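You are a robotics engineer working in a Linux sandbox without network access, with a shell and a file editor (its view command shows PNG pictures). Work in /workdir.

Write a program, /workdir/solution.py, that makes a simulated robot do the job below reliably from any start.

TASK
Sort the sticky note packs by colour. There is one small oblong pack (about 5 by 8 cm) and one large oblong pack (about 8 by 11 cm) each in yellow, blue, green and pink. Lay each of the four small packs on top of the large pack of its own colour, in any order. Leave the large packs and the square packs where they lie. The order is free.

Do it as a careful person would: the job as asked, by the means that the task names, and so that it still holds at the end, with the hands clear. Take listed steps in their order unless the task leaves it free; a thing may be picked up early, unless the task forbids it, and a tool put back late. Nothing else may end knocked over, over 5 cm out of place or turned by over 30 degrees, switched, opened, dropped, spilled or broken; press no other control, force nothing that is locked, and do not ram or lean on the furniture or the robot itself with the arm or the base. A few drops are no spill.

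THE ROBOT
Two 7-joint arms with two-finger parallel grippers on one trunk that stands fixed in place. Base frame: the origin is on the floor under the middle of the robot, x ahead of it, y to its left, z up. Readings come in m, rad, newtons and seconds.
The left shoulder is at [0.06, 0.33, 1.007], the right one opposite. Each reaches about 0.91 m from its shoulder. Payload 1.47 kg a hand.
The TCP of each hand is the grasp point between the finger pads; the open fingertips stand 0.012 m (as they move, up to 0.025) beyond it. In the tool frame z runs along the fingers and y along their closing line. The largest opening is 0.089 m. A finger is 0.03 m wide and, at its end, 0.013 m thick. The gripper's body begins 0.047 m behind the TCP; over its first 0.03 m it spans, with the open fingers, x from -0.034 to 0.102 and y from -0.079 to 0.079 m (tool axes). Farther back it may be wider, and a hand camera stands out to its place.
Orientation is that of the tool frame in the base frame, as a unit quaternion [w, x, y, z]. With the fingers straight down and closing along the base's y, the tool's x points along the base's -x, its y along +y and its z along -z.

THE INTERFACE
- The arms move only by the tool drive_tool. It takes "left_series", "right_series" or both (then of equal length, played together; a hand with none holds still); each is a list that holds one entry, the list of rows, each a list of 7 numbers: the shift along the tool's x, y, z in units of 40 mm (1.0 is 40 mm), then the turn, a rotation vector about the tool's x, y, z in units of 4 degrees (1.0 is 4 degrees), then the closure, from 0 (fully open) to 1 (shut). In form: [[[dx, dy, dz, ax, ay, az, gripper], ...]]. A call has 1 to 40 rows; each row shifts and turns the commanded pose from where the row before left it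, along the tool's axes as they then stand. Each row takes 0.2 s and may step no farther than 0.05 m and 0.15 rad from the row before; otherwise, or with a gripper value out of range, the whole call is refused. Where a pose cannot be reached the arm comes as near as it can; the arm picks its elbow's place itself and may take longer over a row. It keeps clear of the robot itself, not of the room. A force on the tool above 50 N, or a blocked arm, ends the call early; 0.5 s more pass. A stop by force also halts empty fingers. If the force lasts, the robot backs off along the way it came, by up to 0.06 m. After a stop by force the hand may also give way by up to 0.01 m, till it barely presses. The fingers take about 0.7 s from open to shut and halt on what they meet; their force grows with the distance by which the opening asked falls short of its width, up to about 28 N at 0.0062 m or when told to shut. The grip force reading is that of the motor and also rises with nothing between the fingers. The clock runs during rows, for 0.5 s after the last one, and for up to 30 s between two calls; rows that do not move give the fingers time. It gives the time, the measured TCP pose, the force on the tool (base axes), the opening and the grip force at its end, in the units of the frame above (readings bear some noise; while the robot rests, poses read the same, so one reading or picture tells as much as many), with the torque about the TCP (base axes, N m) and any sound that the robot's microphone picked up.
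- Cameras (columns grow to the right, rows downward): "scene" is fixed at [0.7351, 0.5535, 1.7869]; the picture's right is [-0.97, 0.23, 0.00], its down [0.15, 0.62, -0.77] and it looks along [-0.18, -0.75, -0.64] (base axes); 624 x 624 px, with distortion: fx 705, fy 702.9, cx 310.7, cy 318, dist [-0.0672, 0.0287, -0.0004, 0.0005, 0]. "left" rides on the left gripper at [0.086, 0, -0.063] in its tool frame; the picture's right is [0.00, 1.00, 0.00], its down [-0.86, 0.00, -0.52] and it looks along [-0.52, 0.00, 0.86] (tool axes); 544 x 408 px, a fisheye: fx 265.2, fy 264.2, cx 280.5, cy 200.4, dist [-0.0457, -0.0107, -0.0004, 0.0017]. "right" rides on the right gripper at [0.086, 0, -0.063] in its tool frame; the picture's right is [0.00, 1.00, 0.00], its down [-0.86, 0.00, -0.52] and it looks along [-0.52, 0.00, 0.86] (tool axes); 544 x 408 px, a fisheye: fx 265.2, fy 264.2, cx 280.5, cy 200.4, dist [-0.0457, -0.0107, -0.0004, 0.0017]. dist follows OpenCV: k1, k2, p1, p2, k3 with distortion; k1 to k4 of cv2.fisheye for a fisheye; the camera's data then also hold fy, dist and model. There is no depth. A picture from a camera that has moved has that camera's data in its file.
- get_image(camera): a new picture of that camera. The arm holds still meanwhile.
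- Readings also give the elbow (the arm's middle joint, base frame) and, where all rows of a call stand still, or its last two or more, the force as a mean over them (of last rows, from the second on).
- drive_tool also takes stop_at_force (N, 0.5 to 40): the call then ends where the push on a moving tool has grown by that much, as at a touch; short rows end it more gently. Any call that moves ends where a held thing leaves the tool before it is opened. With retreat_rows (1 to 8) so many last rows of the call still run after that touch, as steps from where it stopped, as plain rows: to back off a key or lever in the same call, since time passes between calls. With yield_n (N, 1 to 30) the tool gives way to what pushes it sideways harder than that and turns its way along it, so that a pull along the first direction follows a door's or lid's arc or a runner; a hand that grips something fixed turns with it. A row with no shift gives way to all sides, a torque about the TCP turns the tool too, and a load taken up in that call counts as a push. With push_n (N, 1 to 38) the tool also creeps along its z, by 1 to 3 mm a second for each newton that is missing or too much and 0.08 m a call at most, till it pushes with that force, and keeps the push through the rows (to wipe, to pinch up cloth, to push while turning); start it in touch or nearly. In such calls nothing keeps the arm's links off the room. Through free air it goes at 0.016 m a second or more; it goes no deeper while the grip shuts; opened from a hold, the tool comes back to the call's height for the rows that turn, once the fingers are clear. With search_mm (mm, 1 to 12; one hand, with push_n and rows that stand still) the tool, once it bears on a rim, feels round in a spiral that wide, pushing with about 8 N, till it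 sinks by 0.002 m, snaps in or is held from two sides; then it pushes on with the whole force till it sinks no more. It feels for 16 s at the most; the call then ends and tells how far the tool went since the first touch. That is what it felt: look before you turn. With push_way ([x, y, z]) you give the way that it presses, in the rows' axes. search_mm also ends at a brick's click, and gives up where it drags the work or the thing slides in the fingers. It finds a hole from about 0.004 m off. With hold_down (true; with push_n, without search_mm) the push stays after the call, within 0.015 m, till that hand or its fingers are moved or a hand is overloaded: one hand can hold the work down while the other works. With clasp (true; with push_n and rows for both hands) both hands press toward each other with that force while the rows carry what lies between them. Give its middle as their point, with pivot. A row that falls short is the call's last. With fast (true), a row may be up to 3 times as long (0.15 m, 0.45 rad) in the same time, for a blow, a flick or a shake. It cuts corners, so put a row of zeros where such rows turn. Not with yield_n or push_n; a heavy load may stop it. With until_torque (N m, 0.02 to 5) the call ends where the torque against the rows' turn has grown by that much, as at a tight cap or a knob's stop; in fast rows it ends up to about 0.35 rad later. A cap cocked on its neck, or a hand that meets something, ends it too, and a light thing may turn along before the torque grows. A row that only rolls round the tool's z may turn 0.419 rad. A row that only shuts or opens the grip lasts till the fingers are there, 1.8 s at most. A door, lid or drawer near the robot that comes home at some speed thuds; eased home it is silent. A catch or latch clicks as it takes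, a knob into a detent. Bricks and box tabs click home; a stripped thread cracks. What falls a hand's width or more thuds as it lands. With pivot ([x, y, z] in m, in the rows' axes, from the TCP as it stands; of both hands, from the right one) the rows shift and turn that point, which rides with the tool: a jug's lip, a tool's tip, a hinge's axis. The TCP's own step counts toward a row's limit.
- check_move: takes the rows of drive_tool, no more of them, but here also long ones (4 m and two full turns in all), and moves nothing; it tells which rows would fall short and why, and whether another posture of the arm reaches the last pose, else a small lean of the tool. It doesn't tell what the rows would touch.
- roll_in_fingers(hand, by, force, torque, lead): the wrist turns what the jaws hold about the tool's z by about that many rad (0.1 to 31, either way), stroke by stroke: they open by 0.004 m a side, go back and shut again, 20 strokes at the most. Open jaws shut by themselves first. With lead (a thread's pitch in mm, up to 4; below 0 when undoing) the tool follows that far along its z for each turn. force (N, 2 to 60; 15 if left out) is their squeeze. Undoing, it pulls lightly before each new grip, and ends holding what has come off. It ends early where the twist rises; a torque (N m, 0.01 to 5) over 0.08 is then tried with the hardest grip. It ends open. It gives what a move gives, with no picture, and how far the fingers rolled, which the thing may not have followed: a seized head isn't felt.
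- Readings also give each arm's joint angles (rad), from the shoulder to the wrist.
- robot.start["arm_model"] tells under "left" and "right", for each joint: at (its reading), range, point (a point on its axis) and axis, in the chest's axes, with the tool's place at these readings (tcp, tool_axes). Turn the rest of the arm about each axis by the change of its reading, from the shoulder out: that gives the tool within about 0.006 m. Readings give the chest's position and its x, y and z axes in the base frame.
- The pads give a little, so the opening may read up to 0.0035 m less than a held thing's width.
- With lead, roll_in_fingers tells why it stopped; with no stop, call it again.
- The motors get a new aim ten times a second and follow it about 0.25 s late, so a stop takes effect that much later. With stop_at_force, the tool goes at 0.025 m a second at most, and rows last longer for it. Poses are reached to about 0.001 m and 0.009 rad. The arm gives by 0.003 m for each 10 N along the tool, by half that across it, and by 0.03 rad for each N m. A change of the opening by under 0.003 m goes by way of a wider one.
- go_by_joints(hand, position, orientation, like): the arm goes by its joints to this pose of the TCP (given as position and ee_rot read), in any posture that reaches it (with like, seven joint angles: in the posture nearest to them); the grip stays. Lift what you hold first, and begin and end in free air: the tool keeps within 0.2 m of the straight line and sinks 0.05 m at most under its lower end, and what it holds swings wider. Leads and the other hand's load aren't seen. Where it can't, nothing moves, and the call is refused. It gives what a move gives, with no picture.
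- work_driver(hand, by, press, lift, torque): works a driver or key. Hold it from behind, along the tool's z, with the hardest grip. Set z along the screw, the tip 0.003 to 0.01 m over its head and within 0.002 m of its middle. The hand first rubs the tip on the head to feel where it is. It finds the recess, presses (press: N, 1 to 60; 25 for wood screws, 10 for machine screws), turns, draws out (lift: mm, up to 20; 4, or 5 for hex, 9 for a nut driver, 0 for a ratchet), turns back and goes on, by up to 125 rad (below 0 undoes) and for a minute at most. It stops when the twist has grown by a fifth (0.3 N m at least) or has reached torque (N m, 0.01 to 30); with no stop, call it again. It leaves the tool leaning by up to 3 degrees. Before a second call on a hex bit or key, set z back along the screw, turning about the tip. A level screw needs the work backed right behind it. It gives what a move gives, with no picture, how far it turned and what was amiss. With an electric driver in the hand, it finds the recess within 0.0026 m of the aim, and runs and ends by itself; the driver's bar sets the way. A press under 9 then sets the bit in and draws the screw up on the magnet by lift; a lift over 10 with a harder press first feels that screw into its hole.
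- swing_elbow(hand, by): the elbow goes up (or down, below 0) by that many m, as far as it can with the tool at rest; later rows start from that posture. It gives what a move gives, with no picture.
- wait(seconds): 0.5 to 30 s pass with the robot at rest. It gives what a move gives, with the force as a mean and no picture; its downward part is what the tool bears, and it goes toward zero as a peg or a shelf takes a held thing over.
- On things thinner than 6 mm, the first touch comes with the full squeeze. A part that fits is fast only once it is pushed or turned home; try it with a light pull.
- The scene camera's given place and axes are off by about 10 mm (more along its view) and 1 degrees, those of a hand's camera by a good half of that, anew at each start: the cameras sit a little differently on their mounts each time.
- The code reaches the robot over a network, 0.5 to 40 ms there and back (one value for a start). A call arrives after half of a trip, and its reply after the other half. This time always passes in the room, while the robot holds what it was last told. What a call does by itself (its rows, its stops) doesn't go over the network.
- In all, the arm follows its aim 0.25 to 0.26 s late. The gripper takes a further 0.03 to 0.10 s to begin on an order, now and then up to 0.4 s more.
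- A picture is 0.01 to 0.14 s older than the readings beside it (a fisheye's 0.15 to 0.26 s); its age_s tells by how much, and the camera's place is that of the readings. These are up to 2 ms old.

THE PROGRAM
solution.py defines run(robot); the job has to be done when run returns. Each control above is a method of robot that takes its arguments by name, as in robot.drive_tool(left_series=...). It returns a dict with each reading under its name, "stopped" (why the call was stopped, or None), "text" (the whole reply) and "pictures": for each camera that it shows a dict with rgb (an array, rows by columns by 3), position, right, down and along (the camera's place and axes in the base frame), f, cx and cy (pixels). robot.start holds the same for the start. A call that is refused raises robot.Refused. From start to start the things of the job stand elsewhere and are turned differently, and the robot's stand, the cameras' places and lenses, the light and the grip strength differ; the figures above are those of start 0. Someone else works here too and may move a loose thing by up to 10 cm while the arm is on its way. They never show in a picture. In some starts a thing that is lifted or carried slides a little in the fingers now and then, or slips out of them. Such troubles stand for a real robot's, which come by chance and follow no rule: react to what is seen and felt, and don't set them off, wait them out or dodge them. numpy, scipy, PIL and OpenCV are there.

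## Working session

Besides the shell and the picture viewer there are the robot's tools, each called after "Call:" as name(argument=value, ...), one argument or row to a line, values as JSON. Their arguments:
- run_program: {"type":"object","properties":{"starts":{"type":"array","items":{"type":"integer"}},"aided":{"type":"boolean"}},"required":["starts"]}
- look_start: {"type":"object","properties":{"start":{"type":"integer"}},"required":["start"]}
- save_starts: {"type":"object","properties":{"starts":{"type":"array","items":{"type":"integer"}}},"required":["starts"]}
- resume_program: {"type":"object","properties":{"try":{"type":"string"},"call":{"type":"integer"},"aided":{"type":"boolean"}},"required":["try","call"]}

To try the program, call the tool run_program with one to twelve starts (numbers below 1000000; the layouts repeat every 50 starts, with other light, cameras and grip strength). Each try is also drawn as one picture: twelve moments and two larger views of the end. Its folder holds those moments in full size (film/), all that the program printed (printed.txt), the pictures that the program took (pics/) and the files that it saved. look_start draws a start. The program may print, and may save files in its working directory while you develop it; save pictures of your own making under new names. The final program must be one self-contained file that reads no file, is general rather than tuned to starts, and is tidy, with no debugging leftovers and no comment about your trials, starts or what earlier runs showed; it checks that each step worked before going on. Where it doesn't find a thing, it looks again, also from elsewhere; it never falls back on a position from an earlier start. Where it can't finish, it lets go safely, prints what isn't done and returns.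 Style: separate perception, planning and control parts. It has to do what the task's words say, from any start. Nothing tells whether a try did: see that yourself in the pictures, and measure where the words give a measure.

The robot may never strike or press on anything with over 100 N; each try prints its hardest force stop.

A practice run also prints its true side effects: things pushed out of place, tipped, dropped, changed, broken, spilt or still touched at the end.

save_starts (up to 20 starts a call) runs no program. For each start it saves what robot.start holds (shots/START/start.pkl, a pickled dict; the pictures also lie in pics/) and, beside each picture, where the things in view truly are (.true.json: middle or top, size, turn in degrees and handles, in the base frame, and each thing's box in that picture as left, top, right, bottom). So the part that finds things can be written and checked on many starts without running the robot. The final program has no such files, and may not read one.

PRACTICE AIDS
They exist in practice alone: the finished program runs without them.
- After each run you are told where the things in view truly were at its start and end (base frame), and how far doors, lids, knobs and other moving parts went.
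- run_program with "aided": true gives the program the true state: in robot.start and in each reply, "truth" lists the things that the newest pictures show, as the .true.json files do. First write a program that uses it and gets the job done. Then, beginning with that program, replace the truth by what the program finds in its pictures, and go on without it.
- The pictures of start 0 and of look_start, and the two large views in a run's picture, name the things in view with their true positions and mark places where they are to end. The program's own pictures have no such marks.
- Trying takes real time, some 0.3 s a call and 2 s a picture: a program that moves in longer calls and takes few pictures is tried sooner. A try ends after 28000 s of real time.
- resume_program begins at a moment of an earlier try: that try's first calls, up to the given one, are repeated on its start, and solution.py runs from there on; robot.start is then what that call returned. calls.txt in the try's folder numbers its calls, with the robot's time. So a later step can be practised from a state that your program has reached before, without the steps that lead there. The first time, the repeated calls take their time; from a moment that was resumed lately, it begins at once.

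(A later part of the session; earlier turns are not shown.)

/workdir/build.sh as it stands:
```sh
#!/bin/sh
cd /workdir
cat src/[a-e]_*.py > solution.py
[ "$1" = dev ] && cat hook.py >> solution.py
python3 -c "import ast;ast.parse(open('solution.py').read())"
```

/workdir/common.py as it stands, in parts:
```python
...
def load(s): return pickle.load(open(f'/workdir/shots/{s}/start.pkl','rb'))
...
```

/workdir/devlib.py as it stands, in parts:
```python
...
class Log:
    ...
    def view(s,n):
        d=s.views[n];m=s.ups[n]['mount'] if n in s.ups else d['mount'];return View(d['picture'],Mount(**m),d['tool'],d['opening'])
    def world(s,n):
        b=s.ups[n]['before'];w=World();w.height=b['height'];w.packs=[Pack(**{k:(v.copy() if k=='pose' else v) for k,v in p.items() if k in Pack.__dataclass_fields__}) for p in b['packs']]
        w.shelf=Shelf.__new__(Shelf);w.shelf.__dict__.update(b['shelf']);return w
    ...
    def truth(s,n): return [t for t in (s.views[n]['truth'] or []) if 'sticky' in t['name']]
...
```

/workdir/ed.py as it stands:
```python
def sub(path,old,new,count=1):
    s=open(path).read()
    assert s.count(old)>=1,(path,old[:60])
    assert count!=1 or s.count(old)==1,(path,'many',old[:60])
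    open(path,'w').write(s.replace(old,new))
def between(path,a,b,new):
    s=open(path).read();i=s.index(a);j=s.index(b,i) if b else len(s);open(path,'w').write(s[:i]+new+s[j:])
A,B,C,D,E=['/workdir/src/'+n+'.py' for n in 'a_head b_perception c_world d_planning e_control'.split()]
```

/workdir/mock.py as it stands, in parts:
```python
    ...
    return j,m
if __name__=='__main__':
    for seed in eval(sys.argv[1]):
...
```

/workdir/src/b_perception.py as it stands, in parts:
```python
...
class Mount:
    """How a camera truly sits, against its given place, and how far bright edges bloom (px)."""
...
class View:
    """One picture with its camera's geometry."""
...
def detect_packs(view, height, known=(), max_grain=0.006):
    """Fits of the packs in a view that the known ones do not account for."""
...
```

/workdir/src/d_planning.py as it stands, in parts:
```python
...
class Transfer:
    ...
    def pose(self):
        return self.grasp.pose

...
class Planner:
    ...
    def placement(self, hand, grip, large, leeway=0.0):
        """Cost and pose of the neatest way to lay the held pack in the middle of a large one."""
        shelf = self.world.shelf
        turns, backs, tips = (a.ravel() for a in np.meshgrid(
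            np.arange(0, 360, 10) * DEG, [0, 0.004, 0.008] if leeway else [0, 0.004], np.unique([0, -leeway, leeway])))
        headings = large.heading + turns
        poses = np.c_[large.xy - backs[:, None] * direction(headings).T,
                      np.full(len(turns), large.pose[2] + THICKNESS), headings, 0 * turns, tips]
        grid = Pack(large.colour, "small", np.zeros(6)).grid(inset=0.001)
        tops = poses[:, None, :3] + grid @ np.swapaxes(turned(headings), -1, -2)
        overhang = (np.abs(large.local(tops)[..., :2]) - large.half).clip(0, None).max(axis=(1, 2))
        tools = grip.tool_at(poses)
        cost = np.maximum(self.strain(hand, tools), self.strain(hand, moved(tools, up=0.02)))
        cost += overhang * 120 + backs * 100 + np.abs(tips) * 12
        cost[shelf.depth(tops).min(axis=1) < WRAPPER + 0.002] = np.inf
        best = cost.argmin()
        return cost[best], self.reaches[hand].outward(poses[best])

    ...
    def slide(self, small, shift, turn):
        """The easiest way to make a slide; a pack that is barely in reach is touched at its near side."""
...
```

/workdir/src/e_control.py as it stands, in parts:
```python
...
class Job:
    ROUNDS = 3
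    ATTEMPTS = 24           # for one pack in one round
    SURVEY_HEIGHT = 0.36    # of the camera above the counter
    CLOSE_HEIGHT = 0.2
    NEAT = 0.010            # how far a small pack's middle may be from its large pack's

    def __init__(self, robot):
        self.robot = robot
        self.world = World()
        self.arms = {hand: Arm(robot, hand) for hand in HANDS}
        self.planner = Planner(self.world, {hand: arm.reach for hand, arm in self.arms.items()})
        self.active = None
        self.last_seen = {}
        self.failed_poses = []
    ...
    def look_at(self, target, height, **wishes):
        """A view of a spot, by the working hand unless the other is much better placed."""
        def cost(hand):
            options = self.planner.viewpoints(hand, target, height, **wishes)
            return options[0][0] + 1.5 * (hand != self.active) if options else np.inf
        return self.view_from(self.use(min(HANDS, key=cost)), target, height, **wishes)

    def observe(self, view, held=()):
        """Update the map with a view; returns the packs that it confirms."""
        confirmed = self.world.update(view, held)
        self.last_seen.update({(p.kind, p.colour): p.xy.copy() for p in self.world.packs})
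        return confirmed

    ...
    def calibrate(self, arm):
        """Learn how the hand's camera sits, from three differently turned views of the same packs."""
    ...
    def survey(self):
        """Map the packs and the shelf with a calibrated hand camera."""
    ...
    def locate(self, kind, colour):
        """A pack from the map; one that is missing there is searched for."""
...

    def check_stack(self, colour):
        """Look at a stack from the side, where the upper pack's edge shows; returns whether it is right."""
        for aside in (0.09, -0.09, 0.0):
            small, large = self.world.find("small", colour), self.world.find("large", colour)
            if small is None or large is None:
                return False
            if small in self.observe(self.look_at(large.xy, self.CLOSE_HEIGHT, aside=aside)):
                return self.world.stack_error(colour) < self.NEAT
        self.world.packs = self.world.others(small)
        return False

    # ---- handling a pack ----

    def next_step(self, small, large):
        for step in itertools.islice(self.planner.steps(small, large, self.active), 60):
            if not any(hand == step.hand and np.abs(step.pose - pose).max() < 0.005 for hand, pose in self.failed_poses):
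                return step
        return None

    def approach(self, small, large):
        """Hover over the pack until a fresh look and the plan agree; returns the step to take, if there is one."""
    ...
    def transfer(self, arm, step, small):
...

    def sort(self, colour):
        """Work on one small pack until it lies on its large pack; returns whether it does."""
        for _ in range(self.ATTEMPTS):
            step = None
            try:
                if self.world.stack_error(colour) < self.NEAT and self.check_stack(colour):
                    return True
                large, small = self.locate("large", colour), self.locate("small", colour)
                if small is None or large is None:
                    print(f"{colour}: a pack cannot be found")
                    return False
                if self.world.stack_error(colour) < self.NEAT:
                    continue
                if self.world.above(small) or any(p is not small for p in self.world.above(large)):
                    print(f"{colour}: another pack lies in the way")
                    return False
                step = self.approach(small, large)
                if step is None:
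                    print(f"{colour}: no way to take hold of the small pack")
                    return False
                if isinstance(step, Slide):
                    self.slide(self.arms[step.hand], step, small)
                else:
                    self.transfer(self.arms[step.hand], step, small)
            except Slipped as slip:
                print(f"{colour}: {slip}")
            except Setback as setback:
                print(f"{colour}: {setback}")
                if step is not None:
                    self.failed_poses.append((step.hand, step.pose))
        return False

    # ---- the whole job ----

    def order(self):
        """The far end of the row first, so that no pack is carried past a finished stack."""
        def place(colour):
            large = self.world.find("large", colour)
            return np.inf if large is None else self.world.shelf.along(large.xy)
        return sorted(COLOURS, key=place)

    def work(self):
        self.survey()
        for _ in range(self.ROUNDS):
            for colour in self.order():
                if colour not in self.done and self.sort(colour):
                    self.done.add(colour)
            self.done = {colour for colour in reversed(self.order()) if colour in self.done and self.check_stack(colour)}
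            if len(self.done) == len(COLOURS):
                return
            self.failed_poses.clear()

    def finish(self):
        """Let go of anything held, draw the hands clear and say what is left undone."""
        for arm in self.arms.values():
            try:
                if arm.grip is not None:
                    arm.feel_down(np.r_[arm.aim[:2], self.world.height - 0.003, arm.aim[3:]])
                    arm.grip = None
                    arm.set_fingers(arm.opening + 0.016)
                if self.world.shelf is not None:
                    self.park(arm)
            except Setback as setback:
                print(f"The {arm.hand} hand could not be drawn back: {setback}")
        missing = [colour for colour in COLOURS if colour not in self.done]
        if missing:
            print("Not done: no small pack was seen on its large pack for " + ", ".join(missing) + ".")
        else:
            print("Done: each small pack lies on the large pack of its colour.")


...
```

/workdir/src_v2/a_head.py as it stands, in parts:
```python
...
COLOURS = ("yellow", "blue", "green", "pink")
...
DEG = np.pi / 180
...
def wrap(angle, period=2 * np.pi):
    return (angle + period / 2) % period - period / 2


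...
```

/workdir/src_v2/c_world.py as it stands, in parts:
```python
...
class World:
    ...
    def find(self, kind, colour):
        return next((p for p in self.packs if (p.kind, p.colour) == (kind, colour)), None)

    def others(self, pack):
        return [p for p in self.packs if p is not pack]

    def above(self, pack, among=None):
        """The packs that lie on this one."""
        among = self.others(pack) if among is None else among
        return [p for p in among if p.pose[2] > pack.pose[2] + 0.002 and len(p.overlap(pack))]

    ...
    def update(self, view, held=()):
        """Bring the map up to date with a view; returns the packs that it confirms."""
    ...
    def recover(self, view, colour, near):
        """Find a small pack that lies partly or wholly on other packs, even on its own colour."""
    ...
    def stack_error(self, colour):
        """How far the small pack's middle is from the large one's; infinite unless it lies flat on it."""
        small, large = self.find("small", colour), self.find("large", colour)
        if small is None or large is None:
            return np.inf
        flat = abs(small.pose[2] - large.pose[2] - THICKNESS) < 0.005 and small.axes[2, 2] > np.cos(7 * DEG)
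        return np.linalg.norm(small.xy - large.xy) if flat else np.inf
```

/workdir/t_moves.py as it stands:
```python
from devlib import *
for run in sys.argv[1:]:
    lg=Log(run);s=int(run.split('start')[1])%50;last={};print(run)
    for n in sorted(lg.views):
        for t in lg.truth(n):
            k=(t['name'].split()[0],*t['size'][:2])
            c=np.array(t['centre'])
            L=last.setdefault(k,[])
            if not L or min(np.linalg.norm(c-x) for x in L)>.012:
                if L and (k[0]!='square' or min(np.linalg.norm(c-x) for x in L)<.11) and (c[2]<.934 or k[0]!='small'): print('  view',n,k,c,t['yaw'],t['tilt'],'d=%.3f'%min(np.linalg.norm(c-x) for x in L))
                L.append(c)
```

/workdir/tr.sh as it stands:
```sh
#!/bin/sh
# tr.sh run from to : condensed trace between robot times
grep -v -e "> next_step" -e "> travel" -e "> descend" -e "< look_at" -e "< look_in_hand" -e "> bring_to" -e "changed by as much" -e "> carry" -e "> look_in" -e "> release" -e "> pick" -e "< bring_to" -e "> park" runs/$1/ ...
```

```bash
cd /workdir && cat > t_sum.py <<'E'
import pickle,sys,glob,re,numpy as np
for d in sorted(sum((glob.glob(f'/workdir/runs/{a}*') for a in sys.argv[1:]),[])):
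    L=pickle.load(open(d+'/log.pkl','rb'));Q=[];odd=set();elb=9;F=0;nref=0
    for e in L:
        if e[0]=='call' and 'left_joint angles' in e[3]:
            r=e[3]
            if r['time_s']>25:
                for h in('left','right'): Q.append(np.degrees(r[h+'_joint angles']));elb=min(elb,r[h+'_elbow'][2])
            F=max(F,*[np.linalg.norm(r[h+'_ft_force']) for h in('left','right')])
            for l in r['text'].split('\n'):
                if re.search('leant|blocked|hardest|thud|sound|short',l): odd.add(re.sub(r'[-\d.]+','#',l)[:110])
            nref+=e[1]=='swing_elbow'
    Q=np.array(Q);print(d[14:],f"J3<{np.abs(Q[:,2]).max():.0f} J5<{np.abs(Q[:,4]).max():.0f} J6>{Q[:,5].min():.0f} elbow>{elb:.2f} F<{F:.0f} swings{nref}",odd or '')
E
python3 t_sum.py 012; python3 t_moves.py 012_start1 012_start14 012_start12 | head -20; grep -n -B8 -A6 "RAISED" runs/012_start14/trace.txt | grep -v "> travel\|> next_step" | cut -c1-210 | head -50
```

```text
012_start1 J3<20 J5<71 J6>11 elbow>1.21 F<3 swings0 
012_start12 J3<25 J5<81 J6>2 elbow>1.21 F<2 swings0 
012_start14 J3<25 J5<69 J6>11 elbow>1.10 F<4 swings0 
012_start17 J3<53 J5<70 J6>9 elbow>1.11 F<6 swings0 
012_start20 J3<26 J5<71 J6>9 elbow>1.19 F<2 swings0 
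012_start9 J3<23 J5<93 J6>4 elbow>1.20 F<3 swings0 
012_start1
  view 3 ('small', 0.084, 0.054) [0.707 0.662 0.925] -19.0 0 d=0.281
  view 9 ('small', 0.079, 0.059) [0.329 0.673 0.925] -78.0 0 d=0.056
012_start14
  view 3 ('small', 0.084, 0.054) [0.893 0.417 0.925] -4.0 0 d=0.251
  view 11 ('small', 0.079, 0.059) [0.716 0.143 0.925] 20.0 0 d=0.049
  view 24 ('small', 0.084, 0.054) [0.583 0.399 0.925] 108.0 0 d=0.060
012_start12
  view 3 ('small', 0.084, 0.054) [0.643 0.617 0.925] -4.0 0 d=0.267
131- 272.8 c184  update view#23 n=16 sqy:3/0/0 smy:2/0/0
133- 272.8 c184  < next_step Transfer(left L45 p[ 0.  0. -9.] op0.078 c0.6 [0.645 0.392 0.9212|-55 -0 -45] spot=None)
134- 272.8 c184  > pick(left, grasp, small-yellow[0.645 0.392 0.9302|125 0 0])
135- 272.8 c184   > descend(left, grasp, 0.0030, [[0.645 0.392 0.9312|-55 -0 -45] [0.645 0.392 0.9532|-55 0 -45]])
136- 276.9 c187    ! drive_tool stopped: stopped in row 6 (left hand): the force on the tool changed by as much as was asked; the c
137- 276.9 c187   < descend 0.0087
138: 278.4 c188  < pick RAISED a finger landed on something
140- 278.4 c188  < next_step Transfer(left L45 p[-8.  0. -9.] op0.078 c0.9 [0.640 0.399 0.9212|-55 -0 -45] spot=None)
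142- 281.0 c192  update view#24 n=15 sqy:4/0/0 GONE {('small', 'yellow')}
143- 281.0 c192  > look_at([0.645 0.392], height=0.2000, aside=0.0000)
```

```bash
cd /workdir && sed -n 18,40p devlib.py; cat showz.py; cat > t_drop.py <<'E'
from devlib import *
import copy
def ev(run,verbose=True):
    lg=Log(run);res=[];k=0
    for e in lg.L:
        if e[0]!='drop': continue
        n,colour,spot=e[1],e[2]['colour'],e[2]['spot'];w=lg.world(n);v=lg.view(n)
        T=[t for t in lg.truth(n) if t['name'].startswith('small')]
        if not T: continue
        t=min(T,key=lambda t:np.hypot(*(t['centre'][:2]-spot)))
        if np.hypot(*(t['centre'][:2]-spot))>.07 or t['centre'][2]>.95: continue
        before=len(w.packs);w.update(v);how='u'
        if w.find('small',colour) is None: w.recover(v,colour,spot);how='r'
        p=w.find('small',colour)
        if p is None: r='miss'
        else:
            d=np.hypot(*(p.xy-t['centre'][:2]));a=abs(wrap(p.heading/DEG-t['yaw'],180));dz=p.pose[2]-.005-t['centre'][2]
            r=how+'ok' if d<.008 and a<6 and abs(dz)<.004 else f'BAD{how}({d*1000:.0f},{a:.0f},{dz*1000:.0f})'
        res.append((n,colour[0],r,t['tilt'],len(w.packs)-before-(p is not None)))
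    return res
if __name__=='__main__':
    for run in sys.argv[1:]:
        res=ev(run)
        print(run,{k:sum(r[2].startswith(k) for r in res) for k in('uok','rok','miss','BAD')},' '.join(f'{n}{c}:{r}/t{t}'+(f'/lost{-l}' if l<0 else '') for n,c,r,t,l in res if 'ok' not in r or l<0))
E
export OMP_NUM_THREADS=1 OPENBLAS_NUM_THREADS=1; echo 011_start3 011_start18 011_start20 011_start12 | xargs -n1 -P2 python3 t_drop.py
```

```text
    def __init__(s,run):
        s.L=pickle.load(open(f'/workdir/runs/{run}/log.pkl','rb'));s.views={e[1]:e[2] for e in s.L if e[0]=='view'};s.ups={e[1]:e[2] for e in s.L if e[0]=='update'}
    def view(s,n):
        d=s.views[n];m=s.ups[n]['mount'] if n in s.ups else d['mount'];return View(d['picture'],Mount(**m),d['tool'],d['opening'])
    def world(s,n):
        b=s.ups[n]['before'];w=World();w.height=b['height'];w.packs=[Pack(**{k:(v.copy() if k=='pose' else v) for k,v in p.items() if k in Pack.__dataclass_fields__}) for p in b['packs']]
        w.shelf=Shelf.__new__(Shelf);w.shelf.__dict__.update(b['shelf']);return w
    def held(s,n): return [Pack(**{k:v for k,v in p.items() if k in Pack.__dataclass_fields__}) for p in s.ups[n]['held']]
    def after(s,n): return [Pack(**{k:v for k,v in p.items() if k in Pack.__dataclass_fields__}) for p in s.ups[n]['after']]
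    def truth(s,n): return [t for t in (s.views[n]['truth'] or []) if 'sticky' in t['name']]
def front(v,packs): return [p for p in packs if (p.pose[:3]-v.place)@v.axes[:,2]>0.02]
def tile(ims,cols):
    while len(ims)%cols: ims.append(np.zeros_like(ims[0]))
    return np.vstack([np.hstack(ims[i:i+cols]) for i in range(0,len(ims),cols)])
from devlib import *
# showz run:n:colour ... zoomed raw crops round the large pack
ims=[]
for a in sys.argv[1:]:
    run,ns=a.split(':');lg=Log(run)
    for x in ns.split(','):
        n=int(x[:-1]);c=[c for c in COLOURS if c[0]==x[-1]][0]
        v=lg.view(n);P=[p for p in lg.after(n) if p.colour==c and p.kind!='square'];la=[p for p in P if p.kind=='large'][0]
        u=v.project(la.pose[:3]).astype(int);k=2
        for packs in ([],P):
            im=overlay(v,packs,k);im=cv2.copyMakeBorder(im,400,400,400,400,0);im=im[u[1]*k+400-160:u[1]*k+400+160,u[0]*k+400-200:u[0]*k+400+200].copy();cv2.putText(im,f'{run} #{n}',(5,15),0,.5,(255,255,255));ims.append(im)
cv2.imwrite('view/show.png',tile(ims,4))
011_start3 {'uok': 36, 'rok': 16, 'miss': 2, 'BAD': 0} 35g:miss/t0 47g:miss/t9
011_start18 {'uok': 39, 'rok': 18, 'miss': 3, 'BAD': 0} 36g:miss/t0 40g:miss/t0 81y:miss/t0
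011_start20 {'uok': 17, 'rok': 19, 'miss': 3, 'BAD': 0} 35g:miss/t0 43g:miss/t11 67y:miss/t0
011_start12 {'uok': 35, 'rok': 14, 'miss': 2, 'BAD': 0} 32g:miss/t0 40g:miss/t12
```

```bash
cd /workdir && python3 - <<'E'
from ed import *
sub(D,'overhang * 120','overhang * 200')
between(E,'    def check_stack(self, colour):','    # ---- handling','''    def check_stack(self, colour, tolerance):
        """Look at a stack from the side, where the upper pack's edge shows; returns whether it is right."""
        for aside in (0.09, -0.09, 0.0):
            small, large = self.world.find("small", colour), self.world.find("large", colour)
            if small is None or large is None:
                return False
            with suppress(Setback):
                if small in self.observe(self.look_at(large.xy, self.CLOSE_HEIGHT, aside=aside)):
                    return self.world.stack_error(colour) < tolerance
        self.world.packs = self.world.others(small)
        return False

''')
sub(E,'< self.NEAT and self.check_stack(colour):','< self.NEAT and self.check_stack(colour, self.NEAT):')
sub(E,'''    NEAT = 0.010            # how far a small pack's middle may be from its large pack's
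''','''    NEAT = 0.010            # a small pack whose middle is farther from its large pack's is laid again;
    SECURE = 0.02           # if that cannot be done, it still lies securely up to here
''')
between(E,'    def work(self):','    def finish','''    def work(self):
        self.survey()
        for _ in range(self.ROUNDS):
            for colour in self.order():
                if colour not in self.done:
                    self.sort(colour)
            self.done = {colour for colour in reversed(self.order())
                         if self.world.stack_error(colour) < self.SECURE and self.check_stack(colour, self.SECURE)}
            if len(self.done) == len(COLOURS):
                return
            self.failed_poses.clear()

''')
between(E,'    def sort(self, colour):','    # ---- the whole job','''    def sort(self, colour):
        """Work on one small pack until it is seen to lie on its large pack, or nothing more can be done for now."""
        for _ in range(self.ATTEMPTS):
            if self.world.stack_error(colour) < self.NEAT and self.check_stack(colour, self.NEAT):
                return
            large, small = self.locate("large", colour), self.locate("small", colour)
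            if small is None or large is None:
                print(f"{colour}: a pack cannot be found")
                return
            if self.world.stack_error(colour) < self.NEAT:
                continue
            if self.world.above(small) or any(p is not small for p in self.world.above(large)):
                print(f"{colour}: another pack lies in the way")
                return
            step = None
            try:
                step = self.approach(small, large)
                if step is None:
                    print(f"{colour}: no way to take hold of the small pack")
                    return
                if isinstance(step, Slide):
                    self.slide(self.arms[step.hand], step, small)
                else:
                    self.transfer(self.arms[step.hand], step, small)
            except Slipped as slip:
                print(f"{colour}: {slip}")
            except Setback as setback:
                print(f"{colour}: {setback}")
                if step is not None:
                    self.failed_poses.append((step.hand, step.pose))

''')
E
./build.sh dev; cat t_detect.py
```

```text
from devlib import *
for s in map(int,sys.argv[1:]):
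    d=load(s);T=labelled(s);out=f'{s}:';seen=set();t0=time.time()
    for cam in ['scene','left','right']:
        v=startview(d,cam)
        F=detect_packs(v,0.93);bad=[];es=[]
        for f in F:
            p=f.pack;m=min(T,key=lambda t:np.hypot(*(p.xy-t['centre'][:2]))+(.03 if t['colour']!=p.colour else 0));e=np.hypot(*(p.xy-m['centre'][:2]))
            if e<.07 and (m['kind'],m['colour'])==(p.kind,p.colour): es.append(e);seen.add((p.kind,p.colour))
            elif p.kind!='square' or (e<.04): bad.append(f"{p.kind[:2]}-{p.colour[0]}{p.xy.round(2)}a{f.agreement:.2f}")
        out+=f" {cam[0]}{len(F)} {bad or ''}"
        if cam=='scene': cv2.imwrite(f'view/det{s}.png',overlay(v,[f.pack for f in F],labels=True))
    print(out,[k[0]+c[0] for k in('small','large') for c in COLOURS if (k,c) not in seen],f'{time.time()-t0:.0f}s')
```

Call:
run_program(
  starts=[76,75,60,52,55,77],
  aided=true,
)

```text
start 76: the program ran to its end; ended at 260 s after 195 calls; force stops 0; side effects: none; picture: runs/013_start76/film.png
truly, at the start (base frame, m): small sticky note pack middle [0.527, -0.115, 0.925], turned 100.0 degrees; large sticky note pack middle [0.693, -0.561, 0.925], turned -129.0 degrees; small sticky note pack middle [0.789, -0.483, 0.933], turned -63.0 degrees; large sticky note pack middle [0.609, -0.648, 0.925], turned -130.0 degrees; small sticky note pack middle [0.893, -0.363, 0.925], turned 58.0 degrees; large sticky note pack middle [0.512, -0.741, 0.925], turned -138.0 degrees; small sticky note pack middle [0.655, 0.039, 0.925], turned -156.0 degrees; large sticky note pack middle [0.425, -0.822, 0.925], turned -139.0 degrees; square sticky note pack middle [0.399, -0.612, 0.925], turned -139.0 degrees; square sticky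 note pack middle [0.531, -0.577, 0.925], turned -126.0 degrees; square sticky note pack middle [0.356, -0.754, 0.925], turned -138.0 degrees
truly, at the end (base frame, m): small sticky note pack middle [0.698, -0.564, 0.935], turned -39.0 degrees; large sticky note pack middle [0.693, -0.561, 0.925], turned -129.0 degrees; small sticky note pack middle [0.612, -0.646, 0.935], turned -41.0 degrees; large sticky note pack middle [0.609, -0.648, 0.925], turned -130.0 degrees; small sticky note pack middle [0.51, -0.737, 0.935], turned -48.0 degrees; large sticky note pack middle [0.512, -0.741, 0.925], turned -138.0 degrees; small sticky note pack middle [0.421, -0.822, 0.935], turned 81.0 degrees; large sticky note pack middle [0.425, -0.822, 0.925], turned -139.0 degrees; square sticky note pack middle [0.399, -0.612, 0.925], turned -139.0 degrees; square sticky note pack middle [0.531, -0.577, 0.925], turned -126.0 degrees; square sticky note pack middle [0.356, -0.754, 0.925], turned -138.0 degrees
Done: each small pack lies on the large pack of its colour.
t=260s cpu=40s calls=195 views=27 h=0.9195

start 75: the program ran to its end; ended at 215 s after 175 calls; force stops 0; side effects: none; picture: runs/013_start75/film.png
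truly, at the start (base frame, m): small sticky note pack middle [0.6, -0.46, 0.925], turned -113.0 degrees; large sticky note pack middle [0.393, -0.737, 0.925], turned -174.0 degrees; small sticky note pack middle [0.516, -0.749, 0.933], turned -108.0 degrees; large sticky note pack middle [0.272, -0.738, 0.925], turned -176.0 degrees; small sticky note pack middle [0.662, -0.711, 0.925], turned -180.0 degrees; large sticky note pack middle [0.141, -0.71, 0.925], turned 100.0 degrees; small sticky note pack middle [0.729, -0.275, 0.925], turned -114.0 degrees; large sticky note pack middle [0.019, -0.732, 0.925], turned 176.0 degrees; square sticky note pack middle [0.267, -0.633, 0.925], turned -171.0 degrees; bottle cap middle [0.365, -0.545, 0.826], turned -177.0 degrees; bottle cap middle [0.301, -0.545, 0.826], turned 179.0 degrees; square sticky note pack middle [0.149, -0.565, 0.925], turned 176.0 degrees; bottle cap middle [0.238, -0.545, 0.826], turned -179.0 degrees; square sticky note pack middle [0.709, -0.438, 0.925], turned -163.0 degrees; square sticky note pack middle [0.55, -0.691, 0.925], turned 165.0 degrees; bottle cap middle [0.258, -0.597, 0.826], turned 180.0 degrees
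truly, at the end (base frame, m): small sticky note pack middle [0.394, -0.735, 0.935], turned 96.0 degrees; large sticky note pack middle [0.393, -0.737, 0.925], turned -174.0 degrees; small sticky note pack middle [0.277, -0.74, 0.935], turned -86.0 degrees; large sticky note pack middle [0.272, -0.738, 0.925], turned -176.0 degrees; small sticky note pack middle [0.143, -0.717, 0.935], turned 81.0 degrees; large sticky note pack middle [0.141, -0.71, 0.925], turned 100.0 degrees; small sticky note pack middle [0.02, -0.735, 0.935], turned 76.0 degrees; large sticky note pack middle [0.019, -0.732, 0.925], turned 176.0 degrees; square sticky note pack middle [0.267, -0.633, 0.925], turned -171.0 degrees; square sticky note pack middle [0.549, -0.688, 0.925], turned 167.0 degrees; square sticky note pack middle [0.149, -0.565, 0.925], turned 176.0 degrees; bottle cap middle [0.365, -0.545, 0.826], turned -177.0 degrees; bottle cap middle [0.301, -0.545, 0.826], turned 179.0 degrees; bottle cap middle [0.238, -0.545, 0.826], turned -179.0 degrees; bottle cap middle [0.258, -0.597, 0.826], turned 180.0 degrees; square sticky note pack middle [0.709, -0.438, 0.925], turned -163.0 degrees
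Done: each small pack lies on the large pack of its colour.
t=214s cpu=30s calls=175 views=25 h=0.9171

start 60: the program ran to its end; ended at 247 s after 195 calls; force stops 0; side effects: none; picture: runs/013_start60/film.png
truly, at the start (base frame, m): small sticky note pack middle [0.562, -0.139, 0.925], turned -127.0 degrees; large sticky note pack middle [0.683, -0.529, 0.925], turned 39.0 degrees; small sticky note pack middle [0.789, -0.483, 0.933], turned -63.0 degrees; large sticky note pack middle [0.609, -0.648, 0.925], turned -130.0 degrees; small sticky note pack middle [0.878, -0.356, 0.925], turned -65.0 degrees; large sticky note pack middle [0.512, -0.741, 0.925], turned -138.0 degrees; small sticky note pack middle [0.593, 0.023, 0.925], turned -30.0 degrees; large sticky note pack middle [0.425, -0.822, 0.925], turned -139.0 degrees; square sticky note pack middle [0.399, -0.612, 0.925], turned -139.0 degrees; square sticky note pack middle [0.531, -0.577, 0.925], turned -126.0 degrees; square sticky note pack middle [0.356, -0.754, 0.925], turned -138.0 degrees
truly, at the end (base frame, m): small sticky note pack middle [0.682, -0.528, 0.935], turned 129.0 degrees; large sticky note pack middle [0.683, -0.529, 0.925], turned 39.0 degrees; small sticky note pack middle [0.612, -0.645, 0.935], turned -51.0 degrees; large sticky note pack middle [0.609, -0.648, 0.925], turned -130.0 degrees; small sticky note pack middle [0.514, -0.741, 0.935], turned -53.0 degrees; large sticky note pack middle [0.512, -0.741, 0.925], turned -138.0 degrees; small sticky note pack middle [0.422, -0.828, 0.935], turned -59.0 degrees; large sticky note pack middle [0.425, -0.822, 0.925], turned -139.0 degrees; square sticky note pack middle [0.399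, -0.612, 0.925], turned -139.0 degrees; square sticky note pack middle [0.531, -0.577, 0.925], turned -126.0 degrees; square sticky note pack middle [0.356, -0.754, 0.925], turned -138.0 degrees
pink: the pack slipped out of the fingers
pink: the pack slipped out of the fingers
blue: a pack is no longer where it was
Done: each small pack lies on the large pack of its colour.
t=247s cpu=40s calls=195 views=30 h=0.9193

start 52: the program ran to its end; ended at 230 s after 183 calls; force stops 0; side effects: none; picture: runs/013_start52/film.png
truly, at the start (base frame, m): small sticky note pack middle [0.568, -0.17, 0.925], turned -149.0 degrees; large sticky note pack middle [0.709, -0.629, 0.927], turned -128.0 degrees; small sticky note pack middle [0.789, -0.554, 0.933], turned -63.0 degrees; large sticky note pack middle [0.609, -0.718, 0.925], turned -130.0 degrees; small sticky note pack middle [0.873, -0.411, 0.925], turned -50.0 degrees; large sticky note pack middle [0.512, -0.812, 0.925], turned -138.0 degrees; small sticky note pack middle [0.651, -0.024, 0.925], turned 144.0 degrees; large sticky note pack middle [0.425, -0.893, 0.925], turned -139.0 degrees; square sticky note pack middle [0.399, -0.683, 0.925], turned -139.0 degrees; square sticky note pack middle [0.531, -0.648, 0.925], turned -126.0 degrees; bottle cap middle [0.493, -0.561, 0.826], turned -136.0 degrees; bottle cap middle [0.537, -0.516, 0.826], turned -132.0 degrees; square sticky note pack middle [0.356, -0.825, 0.925], turned -138.0 degrees
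truly, at the end (base frame, m): small sticky note pack middle [0.709, -0.627, 0.937], turned 136.0 degrees; large sticky note pack middle [0.709, -0.629, 0.927], turned -128.0 degrees; small sticky note pack middle [0.61, -0.717, 0.935], turned -41.0 degrees; large sticky note pack middle [0.609, -0.718, 0.925], turned -130.0 degrees; small sticky note pack middle [0.514, -0.809, 0.935], turned -54.0 degrees; large sticky note pack middle [0.512, -0.812, 0.925], turned -138.0 degrees; small sticky note pack middle [0.427, -0.896, 0.935], turned 122.0 degrees; large sticky note pack middle [0.426, -0.893, 0.925], turned -139.0 degrees; square sticky note pack middle [0.399, -0.683, 0.925], turned -139.0 degrees; square sticky note pack middle [0.531, -0.648, 0.925], turned -126.0 degrees; bottle cap middle [0.493, -0.561, 0.826], turned -136.0 degrees; bottle cap middle [0.537, -0.516, 0.826], turned -132.0 degrees
Done: each small pack lies on the large pack of its colour.
t=230s cpu=36s calls=183 views=25 h=0.9193

start 55: the program ran to its end; ended at 216 s after 179 calls; force stops 0; side effects: none; picture: runs/013_start55/film.png
truly, at the start (base frame, m): small sticky note pack middle [0.289, 0.597, 0.925], turned -87.0 degrees; large sticky note pack middle [0.637, 0.393, 0.925], turned -84.0 degrees; small sticky note pack middle [0.649, 0.516, 0.933], turned -18.0 degrees; large sticky note pack middle [0.638, 0.272, 0.925], turned -86.0 degrees; small sticky note pack middle [0.643, 0.617, 0.925], turned -4.0 degrees; large sticky note pack middle [0.636, 0.138, 0.925], turned -93.0 degrees; small sticky note pack middle [0.163, 0.652, 0.925], turned -56.0 degrees; large sticky note pack middle [0.632, 0.019, 0.925], turned -94.0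 degrees; face mask pouch middle [0.486, -0.188, 1.003], turned -94.0 degrees; square sticky note pack middle [0.535, 0.019, 0.925], turned -93.0 degrees; square sticky note pack middle [0.465, 0.149, 0.925], turned -94.0 degrees; face mask pouch middle [0.537, -0.171, 0.998], turned -92.0 degrees; face mask pouch middle [0.576, -0.178, 0.996], turned -93.0 degrees; square sticky note pack middle [0.338, 0.709, 0.925], turned -73.0 degrees; square sticky note pack middle [0.533, 0.267, 0.925], turned -81.0 degrees; face mask pouch middle [0.492, -0.296, 1.001], turned -98.0 degrees
truly, at the end (base frame, m): small sticky note pack middle [0.636, 0.394, 0.935], turned -174.0 degrees; large sticky note pack middle [0.637, 0.394, 0.925], turned -84.0 degrees; small sticky note pack middle [0.64, 0.274, 0.935], turned 5.0 degrees; large sticky note pack middle [0.638, 0.272, 0.925], turned -86.0 degrees; small sticky note pack middle [0.635, 0.139, 0.935], turned -9.0 degrees; large sticky note pack middle [0.636, 0.138, 0.925], turned -93.0 degrees; small sticky note pack middle [0.633, 0.019, 0.935], turned 166.0 degrees; large sticky note pack middle [0.633, 0.019, 0.925], turned -94.0 degrees; arm sleeve pack middle [0.486, -0.482, 1.035], turned -93.0 degrees; arm sleeve pack middle [0.51, -0.426, 1.016], turned -92.0 degrees; arm sleeve pack middle [0.533, -0.436, 0.998], turned -96.0 degrees; arm sleeve pack middle [0.566, -0.621, 1.045], turned -85.0 degrees; arm sleeve pack middle [0.566, -0.601, 1.024], turned -91.0 degrees; arm sleeve pack middle [0.562, -0.592, 1.002], turned -88.0 degrees; face mask pouch middle [0.492, -0.296, 1.001], turned -98.0 degrees; face mask pouch middle [0.588, -0.393, 0.985], turned -90.0 degrees
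Done: each small pack lies on the large pack of its colour.
t=216s cpu=30s calls=179 views=25 h=0.9202

start 77: the program ran to its end; ended at 294 s after 236 calls; force stops 0; side effects: none; picture: runs/013_start77/film.png
truly, at the start (base frame, m): small sticky note pack middle [0.268, 0.616, 0.925], turned 22.0 degrees; large sticky note pack middle [0.687, 0.393, 0.925], turned -84.0 degrees; small sticky note pack middle [0.699, 0.516, 0.933], turned -18.0 degrees; large sticky note pack middle [0.688, 0.272, 0.925], turned -86.0 degrees; small sticky note pack middle [0.691, 0.673, 0.925], turned -115.0 degrees; large sticky note pack middle [0.686, 0.138, 0.925], turned -93.0 degrees; small sticky note pack middle [0.217, 0.722, 0.925], turned 71.0 degrees; large sticky note pack middle [0.682, 0.019, 0.925], turned -94.0 degrees; square sticky note pack middle [0.515, 0.149, 0.925], turned -94.0 degrees; face mask pouch middle [0.536, -0.188, 1.003], turned -94.0 degrees; square sticky note pack middle [0.585, 0.019, 0.925], turned -93.0 degrees; face mask pouch middle [0.587, -0.171, 0.998], turned -92.0 degrees; bottle cap middle [0.495, 0.047, 0.826], turned -90.0 degrees; bottle cap middle [0.495, -0.016, 0.826], turned -86.0 degrees; square sticky note pack middle [0.369, 0.832, 0.925], turned -111.0 degrees; square sticky note pack middle [0.388, 0.709, 0.925], turned -73.0 degrees
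truly, at the end (base frame, m): small sticky note pack middle [0.692, 0.394, 0.935], turned 6.0 degrees; large sticky note pack middle [0.687, 0.394, 0.925], turned -84.0 degrees; small sticky note pack middle [0.688, 0.274, 0.935], turned -55.0 degrees; large sticky note pack middle [0.688, 0.272, 0.925], turned -86.0 degrees; small sticky note pack middle [0.691, 0.14, 0.935], turned 179.0 degrees; large sticky note pack middle [0.686, 0.138, 0.925], turned -93.0 degrees; small sticky note pack middle [0.682, 0.012, 0.935], turned -10.0 degrees; large sticky note pack middle [0.682, 0.019, 0.925], turned -94.0 degrees; arm sleeve pack middle [0.536, -0.482, 1.035], turned -93.0 degrees; arm sleeve pack middle [0.56, -0.426, 1.016], turned -92.0 degrees; arm sleeve pack middle [0.583, -0.436, 0.998], turned -96.0 degrees; arm sleeve pack middle [0.616, -0.621, 1.045], turned -85.0 degrees; arm sleeve pack middle [0.616, -0.601, 1.024], turned -91.0 degrees; face mask pouch middle [0.542, -0.296, 1.001], turned -98.0 degrees; arm sleeve pack middle [0.612, -0.592, 1.002], turned -88.0 degrees; face mask pouch middle [0.638, -0.393, 0.985], turned -90.0 degrees
pink: the pack slipped out of the fingers
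Done: each small pack lies on the large pack of its colour.
t=294s cpu=37s calls=236 views=31 h=0.9201
```

```bash
cd /workdir && python3 t_sum.py 013; grep -h "^.*height 0" runs/013_start75/trace.txt runs/013_start76/trace.txt | cut -c1-200; grep "< descend" runs/013_start75/trace.txt; ./tr.sh 013_start60 0 999 | grep -B3 -A8 "RAISED a pack\|GONE" | cut -c1-170 | head -30
```

```text
013_start52 J3<27 J5<61 J6>-8 elbow>1.14 F<3 swings0 
013_start55 J3<25 J5<70 J6>2 elbow>1.15 F<2 swings0 
013_start60 J3<25 J5<91 J6>-2 elbow>1.11 F<3 swings0 
013_start75 J3<25 J5<70 J6>13 elbow>1.14 F<3 swings0 
013_start76 J3<29 J5<90 J6>-0 elbow>1.12 F<6 swings0 
013_start77 J3<34 J5<70 J6>5 elbow>1.15 F<3 swings0 
 214.5 c175 height 0.9171 left:[0. 0. 0.] [0. 0. 0.] 0.00 right:[ 0.0017  0.0065 -0.0184] [-0.0029  0.0026  0.0011] 0.46
 260.1 c195 height 0.9195 left:[0. 0. 0.] [0. 0. 0.] 0.00 right:[ 0.0045  0.0003 -0.0064] [0.0057 0.001  0.0066] 0.39
  63.6 c45    < descend 0.0016
 105.3 c78    < descend 0.0009
 175.9 c137   < descend 0.0015
```

View /workdir/runs/013_start77/film.png

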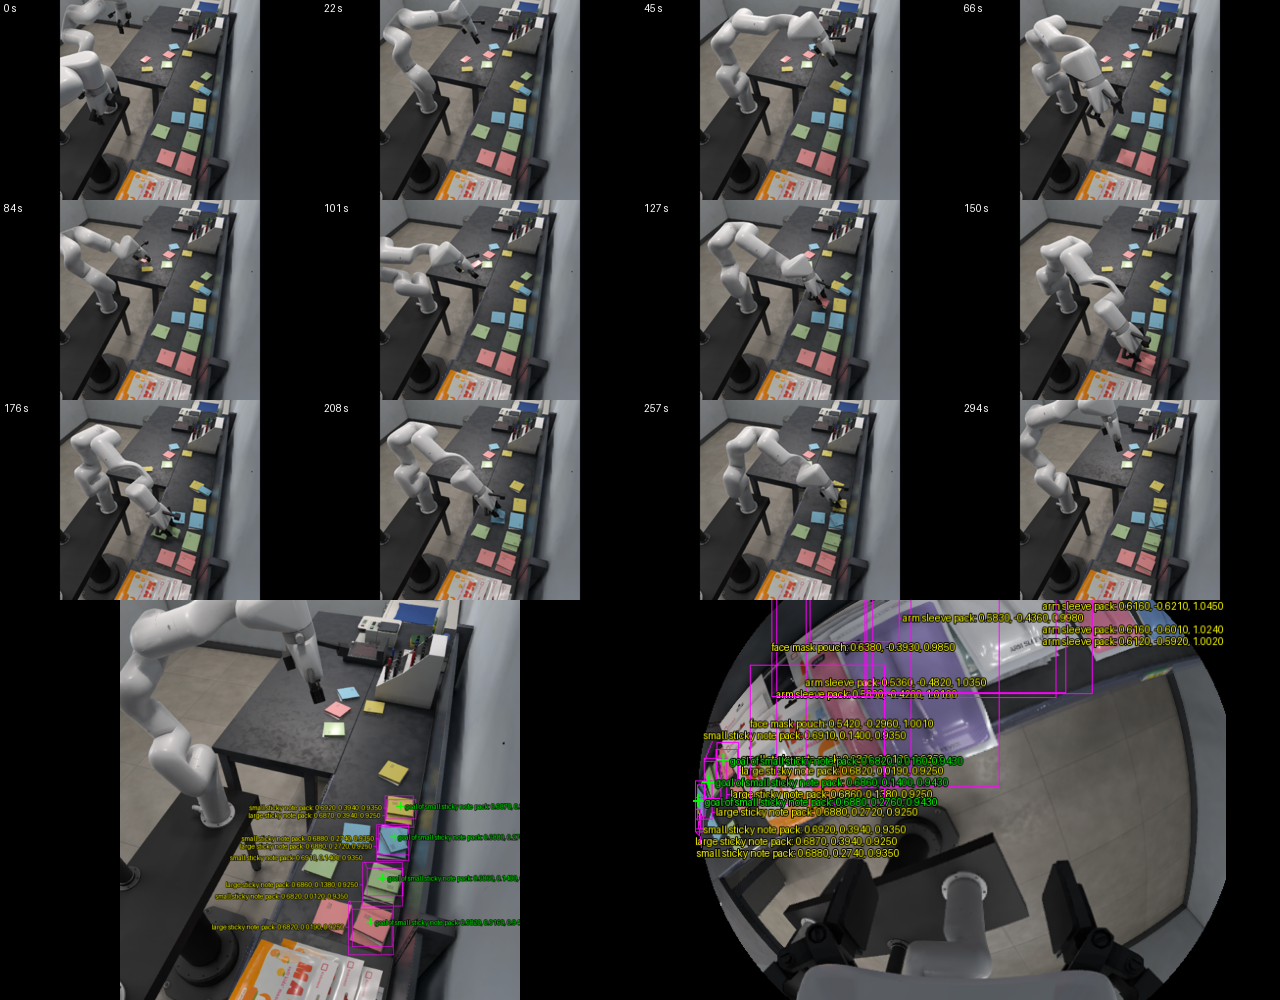

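```bash
cd /workdir && export OMP_NUM_THREADS=1 OPENBLAS_NUM_THREADS=1 && head -12 runs/013_start75/trace.txt | cut -c1-150; python3 t_moves.py 013_start60; cat > t_cal.py <<'E'
from devlib import *
for run in sys.argv[1:]:
    lg=Log(run);ns=[n for n in sorted(lg.views) if lg.views[n]['truth'] is not None or lg.views[n]['tool'] is not None and n>2][:3]
    V=[View(lg.views[n]['picture'],Mount(),lg.views[n]['tool'],lg.views[n]['opening']) for n in ns]
    cnt=[len(detect_packs(v,.93,max_grain=.003)) for v in V]
    r=calibrate(V,.92,.02)
    print(run,ns,cnt,None if r is None else (f'{r[1]:.4f}',np.round(r[0].turn,4),np.round(r[0].shift,4),round(r[0].bloom,2)),flush=True)
E
ls runs | grep "^01[23]" | xargs -n3 -P2 python3 t_cal.py | sort
```

```text
   0.0 c0   > survey()
   0.0 c0    > sketch()
   0.0 c0    > park(left)
   0.0 c0     > travel(left, [0.386 0.482 1.2100|25 0 -15], 0.0890)
  11.0 c3    > calibrate(right)
  11.0 c3     > travel(right, [0.467 -0.623 1.1115|-105 0 -15], 0.0890)
  18.4 c10    > travel(right, [0.371 -0.624 1.0656|0 0 -30], 0.0890)
  27.3 c18    > travel(right, [0.357 -0.623 1.1179|-45 0 -48], 0.0890)
  32.2 c24   < calibrate [view#3 view#4 view#5] cpu5
  32.2 c24   > look_at([ 0.129 -0.725], 0.3600)
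  32.2 c24    > travel(right, [0.112 -0.630 1.1494|-80 0 -35], 0.0890)
  39.4 c28   < look_at view#6
013_start60
  view 3 ('small', 0.084, 0.054) [ 0.878 -0.356  0.925] -65.0 0 d=0.383
  view 10 ('small', 0.079, 0.059) [ 0.647 -0.11   0.932] -37.0 9 d=0.144
  view 12 ('small', 0.079, 0.059) [ 0.712 -0.318  0.925] -48.0 0 d=0.218
012_start1 [3, 4, 5] [5, 6, 8] ('0.9209', array([0.0039, 0.0042, 0.0024]), array([-0.0005,  0.006 , -0.0083]), np.float64(0.5))
012_start12 [3, 4, 5] [6, 6, 8] ('0.9202', array([-0.0034, -0.0023, -0.0069]), array([0.0001, 0.0008, 0.0014]), np.float64(0.26))
012_start14 [3, 4, 5] [5, 6, 6] ('0.9202', array([ 0.0054,  0.005 , -0.007 ]), array([ 0.0017, -0.0012,  0.0058]), np.float64(0.24))
012_start17 [3, 4, 5] [6, 5, 7] ('0.9194', array([-0.0054, -0.0036, -0.0036]), array([-0.0001, -0.0025, -0.0093]), np.float64(0.27))
012_start20 [3, 4, 5] [6, 5, 8] ('0.9203', array([-0.0082,  0.0013, -0.0131]), array([-0.0073,  0.0052, -0.009 ]), np.float64(0.37))
012_start9 [3, 4, 5] [6, 6, 8] ('0.9197', array([ 0.0021, -0.0071, -0.0037]), array([ 0.0027,  0.0018, -0.0058]), np.float64(0.41))
013_start52 [3, 4, 5] [5, 6, 7] ('0.9193', array([ 0.    ,  0.0053, -0.0099]), array([ 0.0007,  0.0019, -0.0096]), np.float64(0.31))
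013_start55 [3, 4, 5] [6, 5, 7] ('0.9202', array([-0.0107,  0.0105,  0.0084]), array([ 0.0013,  0.0012, -0.0005]), np.float64(0.41))
013_start60 [3, 4, 5] [6, 4, 7] ('0.9193', array([0.0005, 0.012 , 0.0157]), array([-0.0005, -0.0064, -0.0063]), np.float64(0.67))
013_start75 [3, 4, 5] [8, 3, 5] ('0.9171', array([ 0.0017,  0.0065, -0.0184]), array([-0.0029,  0.0026,  0.0011]), np.float64(0.46))
013_start76 [3, 4, 5] [7, 3, 6] ('0.9195', array([ 0.0045,  0.0003, -0.0064]), array([0.0057, 0.001 , 0.0066]), np.float64(0.39))
013_start77 [3, 4, 5] [5, 5, 7] ('0.9201', array([-0.0012,  0.0076,  0.0034]), array([-0.0005,  0.0116, -0.0013]), np.float64(0.19))
```

```bash
cd /workdir && export OMP_NUM_THREADS=1 OPENBLAS_NUM_THREADS=1 && sed -e 's/\[:3\]$/[:5]/' t_cal.py > t_cal5.py && ls runs | grep "^01[23]" | xargs -n3 -P2 python3 t_cal5.py | sort | cut -c1-130; grep -B12 -A8 "RAISED a pack\|blue.*GONE\|GONE.*blue" runs/013_start60/trace.txt | grep -v "> travel\|> next_step" | cut -c1-170 | head -30
```

```text
012_start1 [3, 4, 5, 6, 7] [5, 6, 8, 8, 6] ('0.9211', array([0.0036, 0.0048, 0.0066]), array([-0.0007,  0.0056, -0.0063]), np.floa
012_start12 [3, 4, 5, 6, 7] [6, 6, 8, 8, 6] ('0.9205', array([-0.0027, -0.0027, -0.0008]), array([0.0001, 0.0007, 0.0022]), np.flo
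012_start14 [3, 4, 5, 6, 7] [5, 6, 6, 8, 10] ('0.9202', array([ 0.0056,  0.0049, -0.0098]), array([ 0.0018, -0.0012,  0.0068]), np
012_start17 [3, 4, 5, 6, 7] [6, 5, 7, 7, 5] ('0.9194', array([-0.0058, -0.0027, -0.0053]), array([-0.0005, -0.0028, -0.008 ]), np.
012_start20 [3, 4, 5, 6, 7] [6, 5, 8, 8, 8] ('0.9204', array([-0.0092, -0.001 , -0.0121]), array([-0.0064,  0.0046, -0.0067]), np.
012_start9 [3, 4, 5, 6, 7] [6, 6, 8, 7, 6] ('0.9202', array([ 0.0025, -0.0075,  0.0039]), array([ 0.0027,  0.0015, -0.0038]), np.f
013_start52 [3, 4, 5, 6, 7] [5, 6, 7, 7, 6] ('0.9194', array([-0.0014,  0.0072, -0.0056]), array([-0.0002,  0.0014, -0.0068]), np.
013_start55 [3, 4, 5, 6, 7] [6, 5, 7, 8, 6] ('0.9205', array([-0.0109,  0.0095,  0.0117]), array([0.0016, 0.0009, 0.0017]), np.flo
013_start60 [3, 4, 5, 6, 7] [6, 4, 7, 8, 4] ('0.9195', array([0.0017, 0.0127, 0.0115]), array([-0.0006, -0.0062, -0.0037]), np.flo
013_start75 [3, 4, 5, 6, 7] [8, 3, 5, 7, 5] ('0.9191', array([-0.0076,  0.0057, -0.0053]), array([-0.0029, -0.0003,  0.0019]), np.
013_start76 [3, 4, 5, 6, 7] [7, 3, 6, 6, 4] ('0.9200', array([ 0.004 ,  0.002 , -0.0083]), array([0.0053, 0.0006, 0.0082]), np.flo
013_start77 [3, 4, 5, 6, 7] [5, 5, 7, 8, 6] ('0.9198', array([-0.0027,  0.007 ,  0.0026]), array([-0.0003,  0.011 ,  0.0002]), np.
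```

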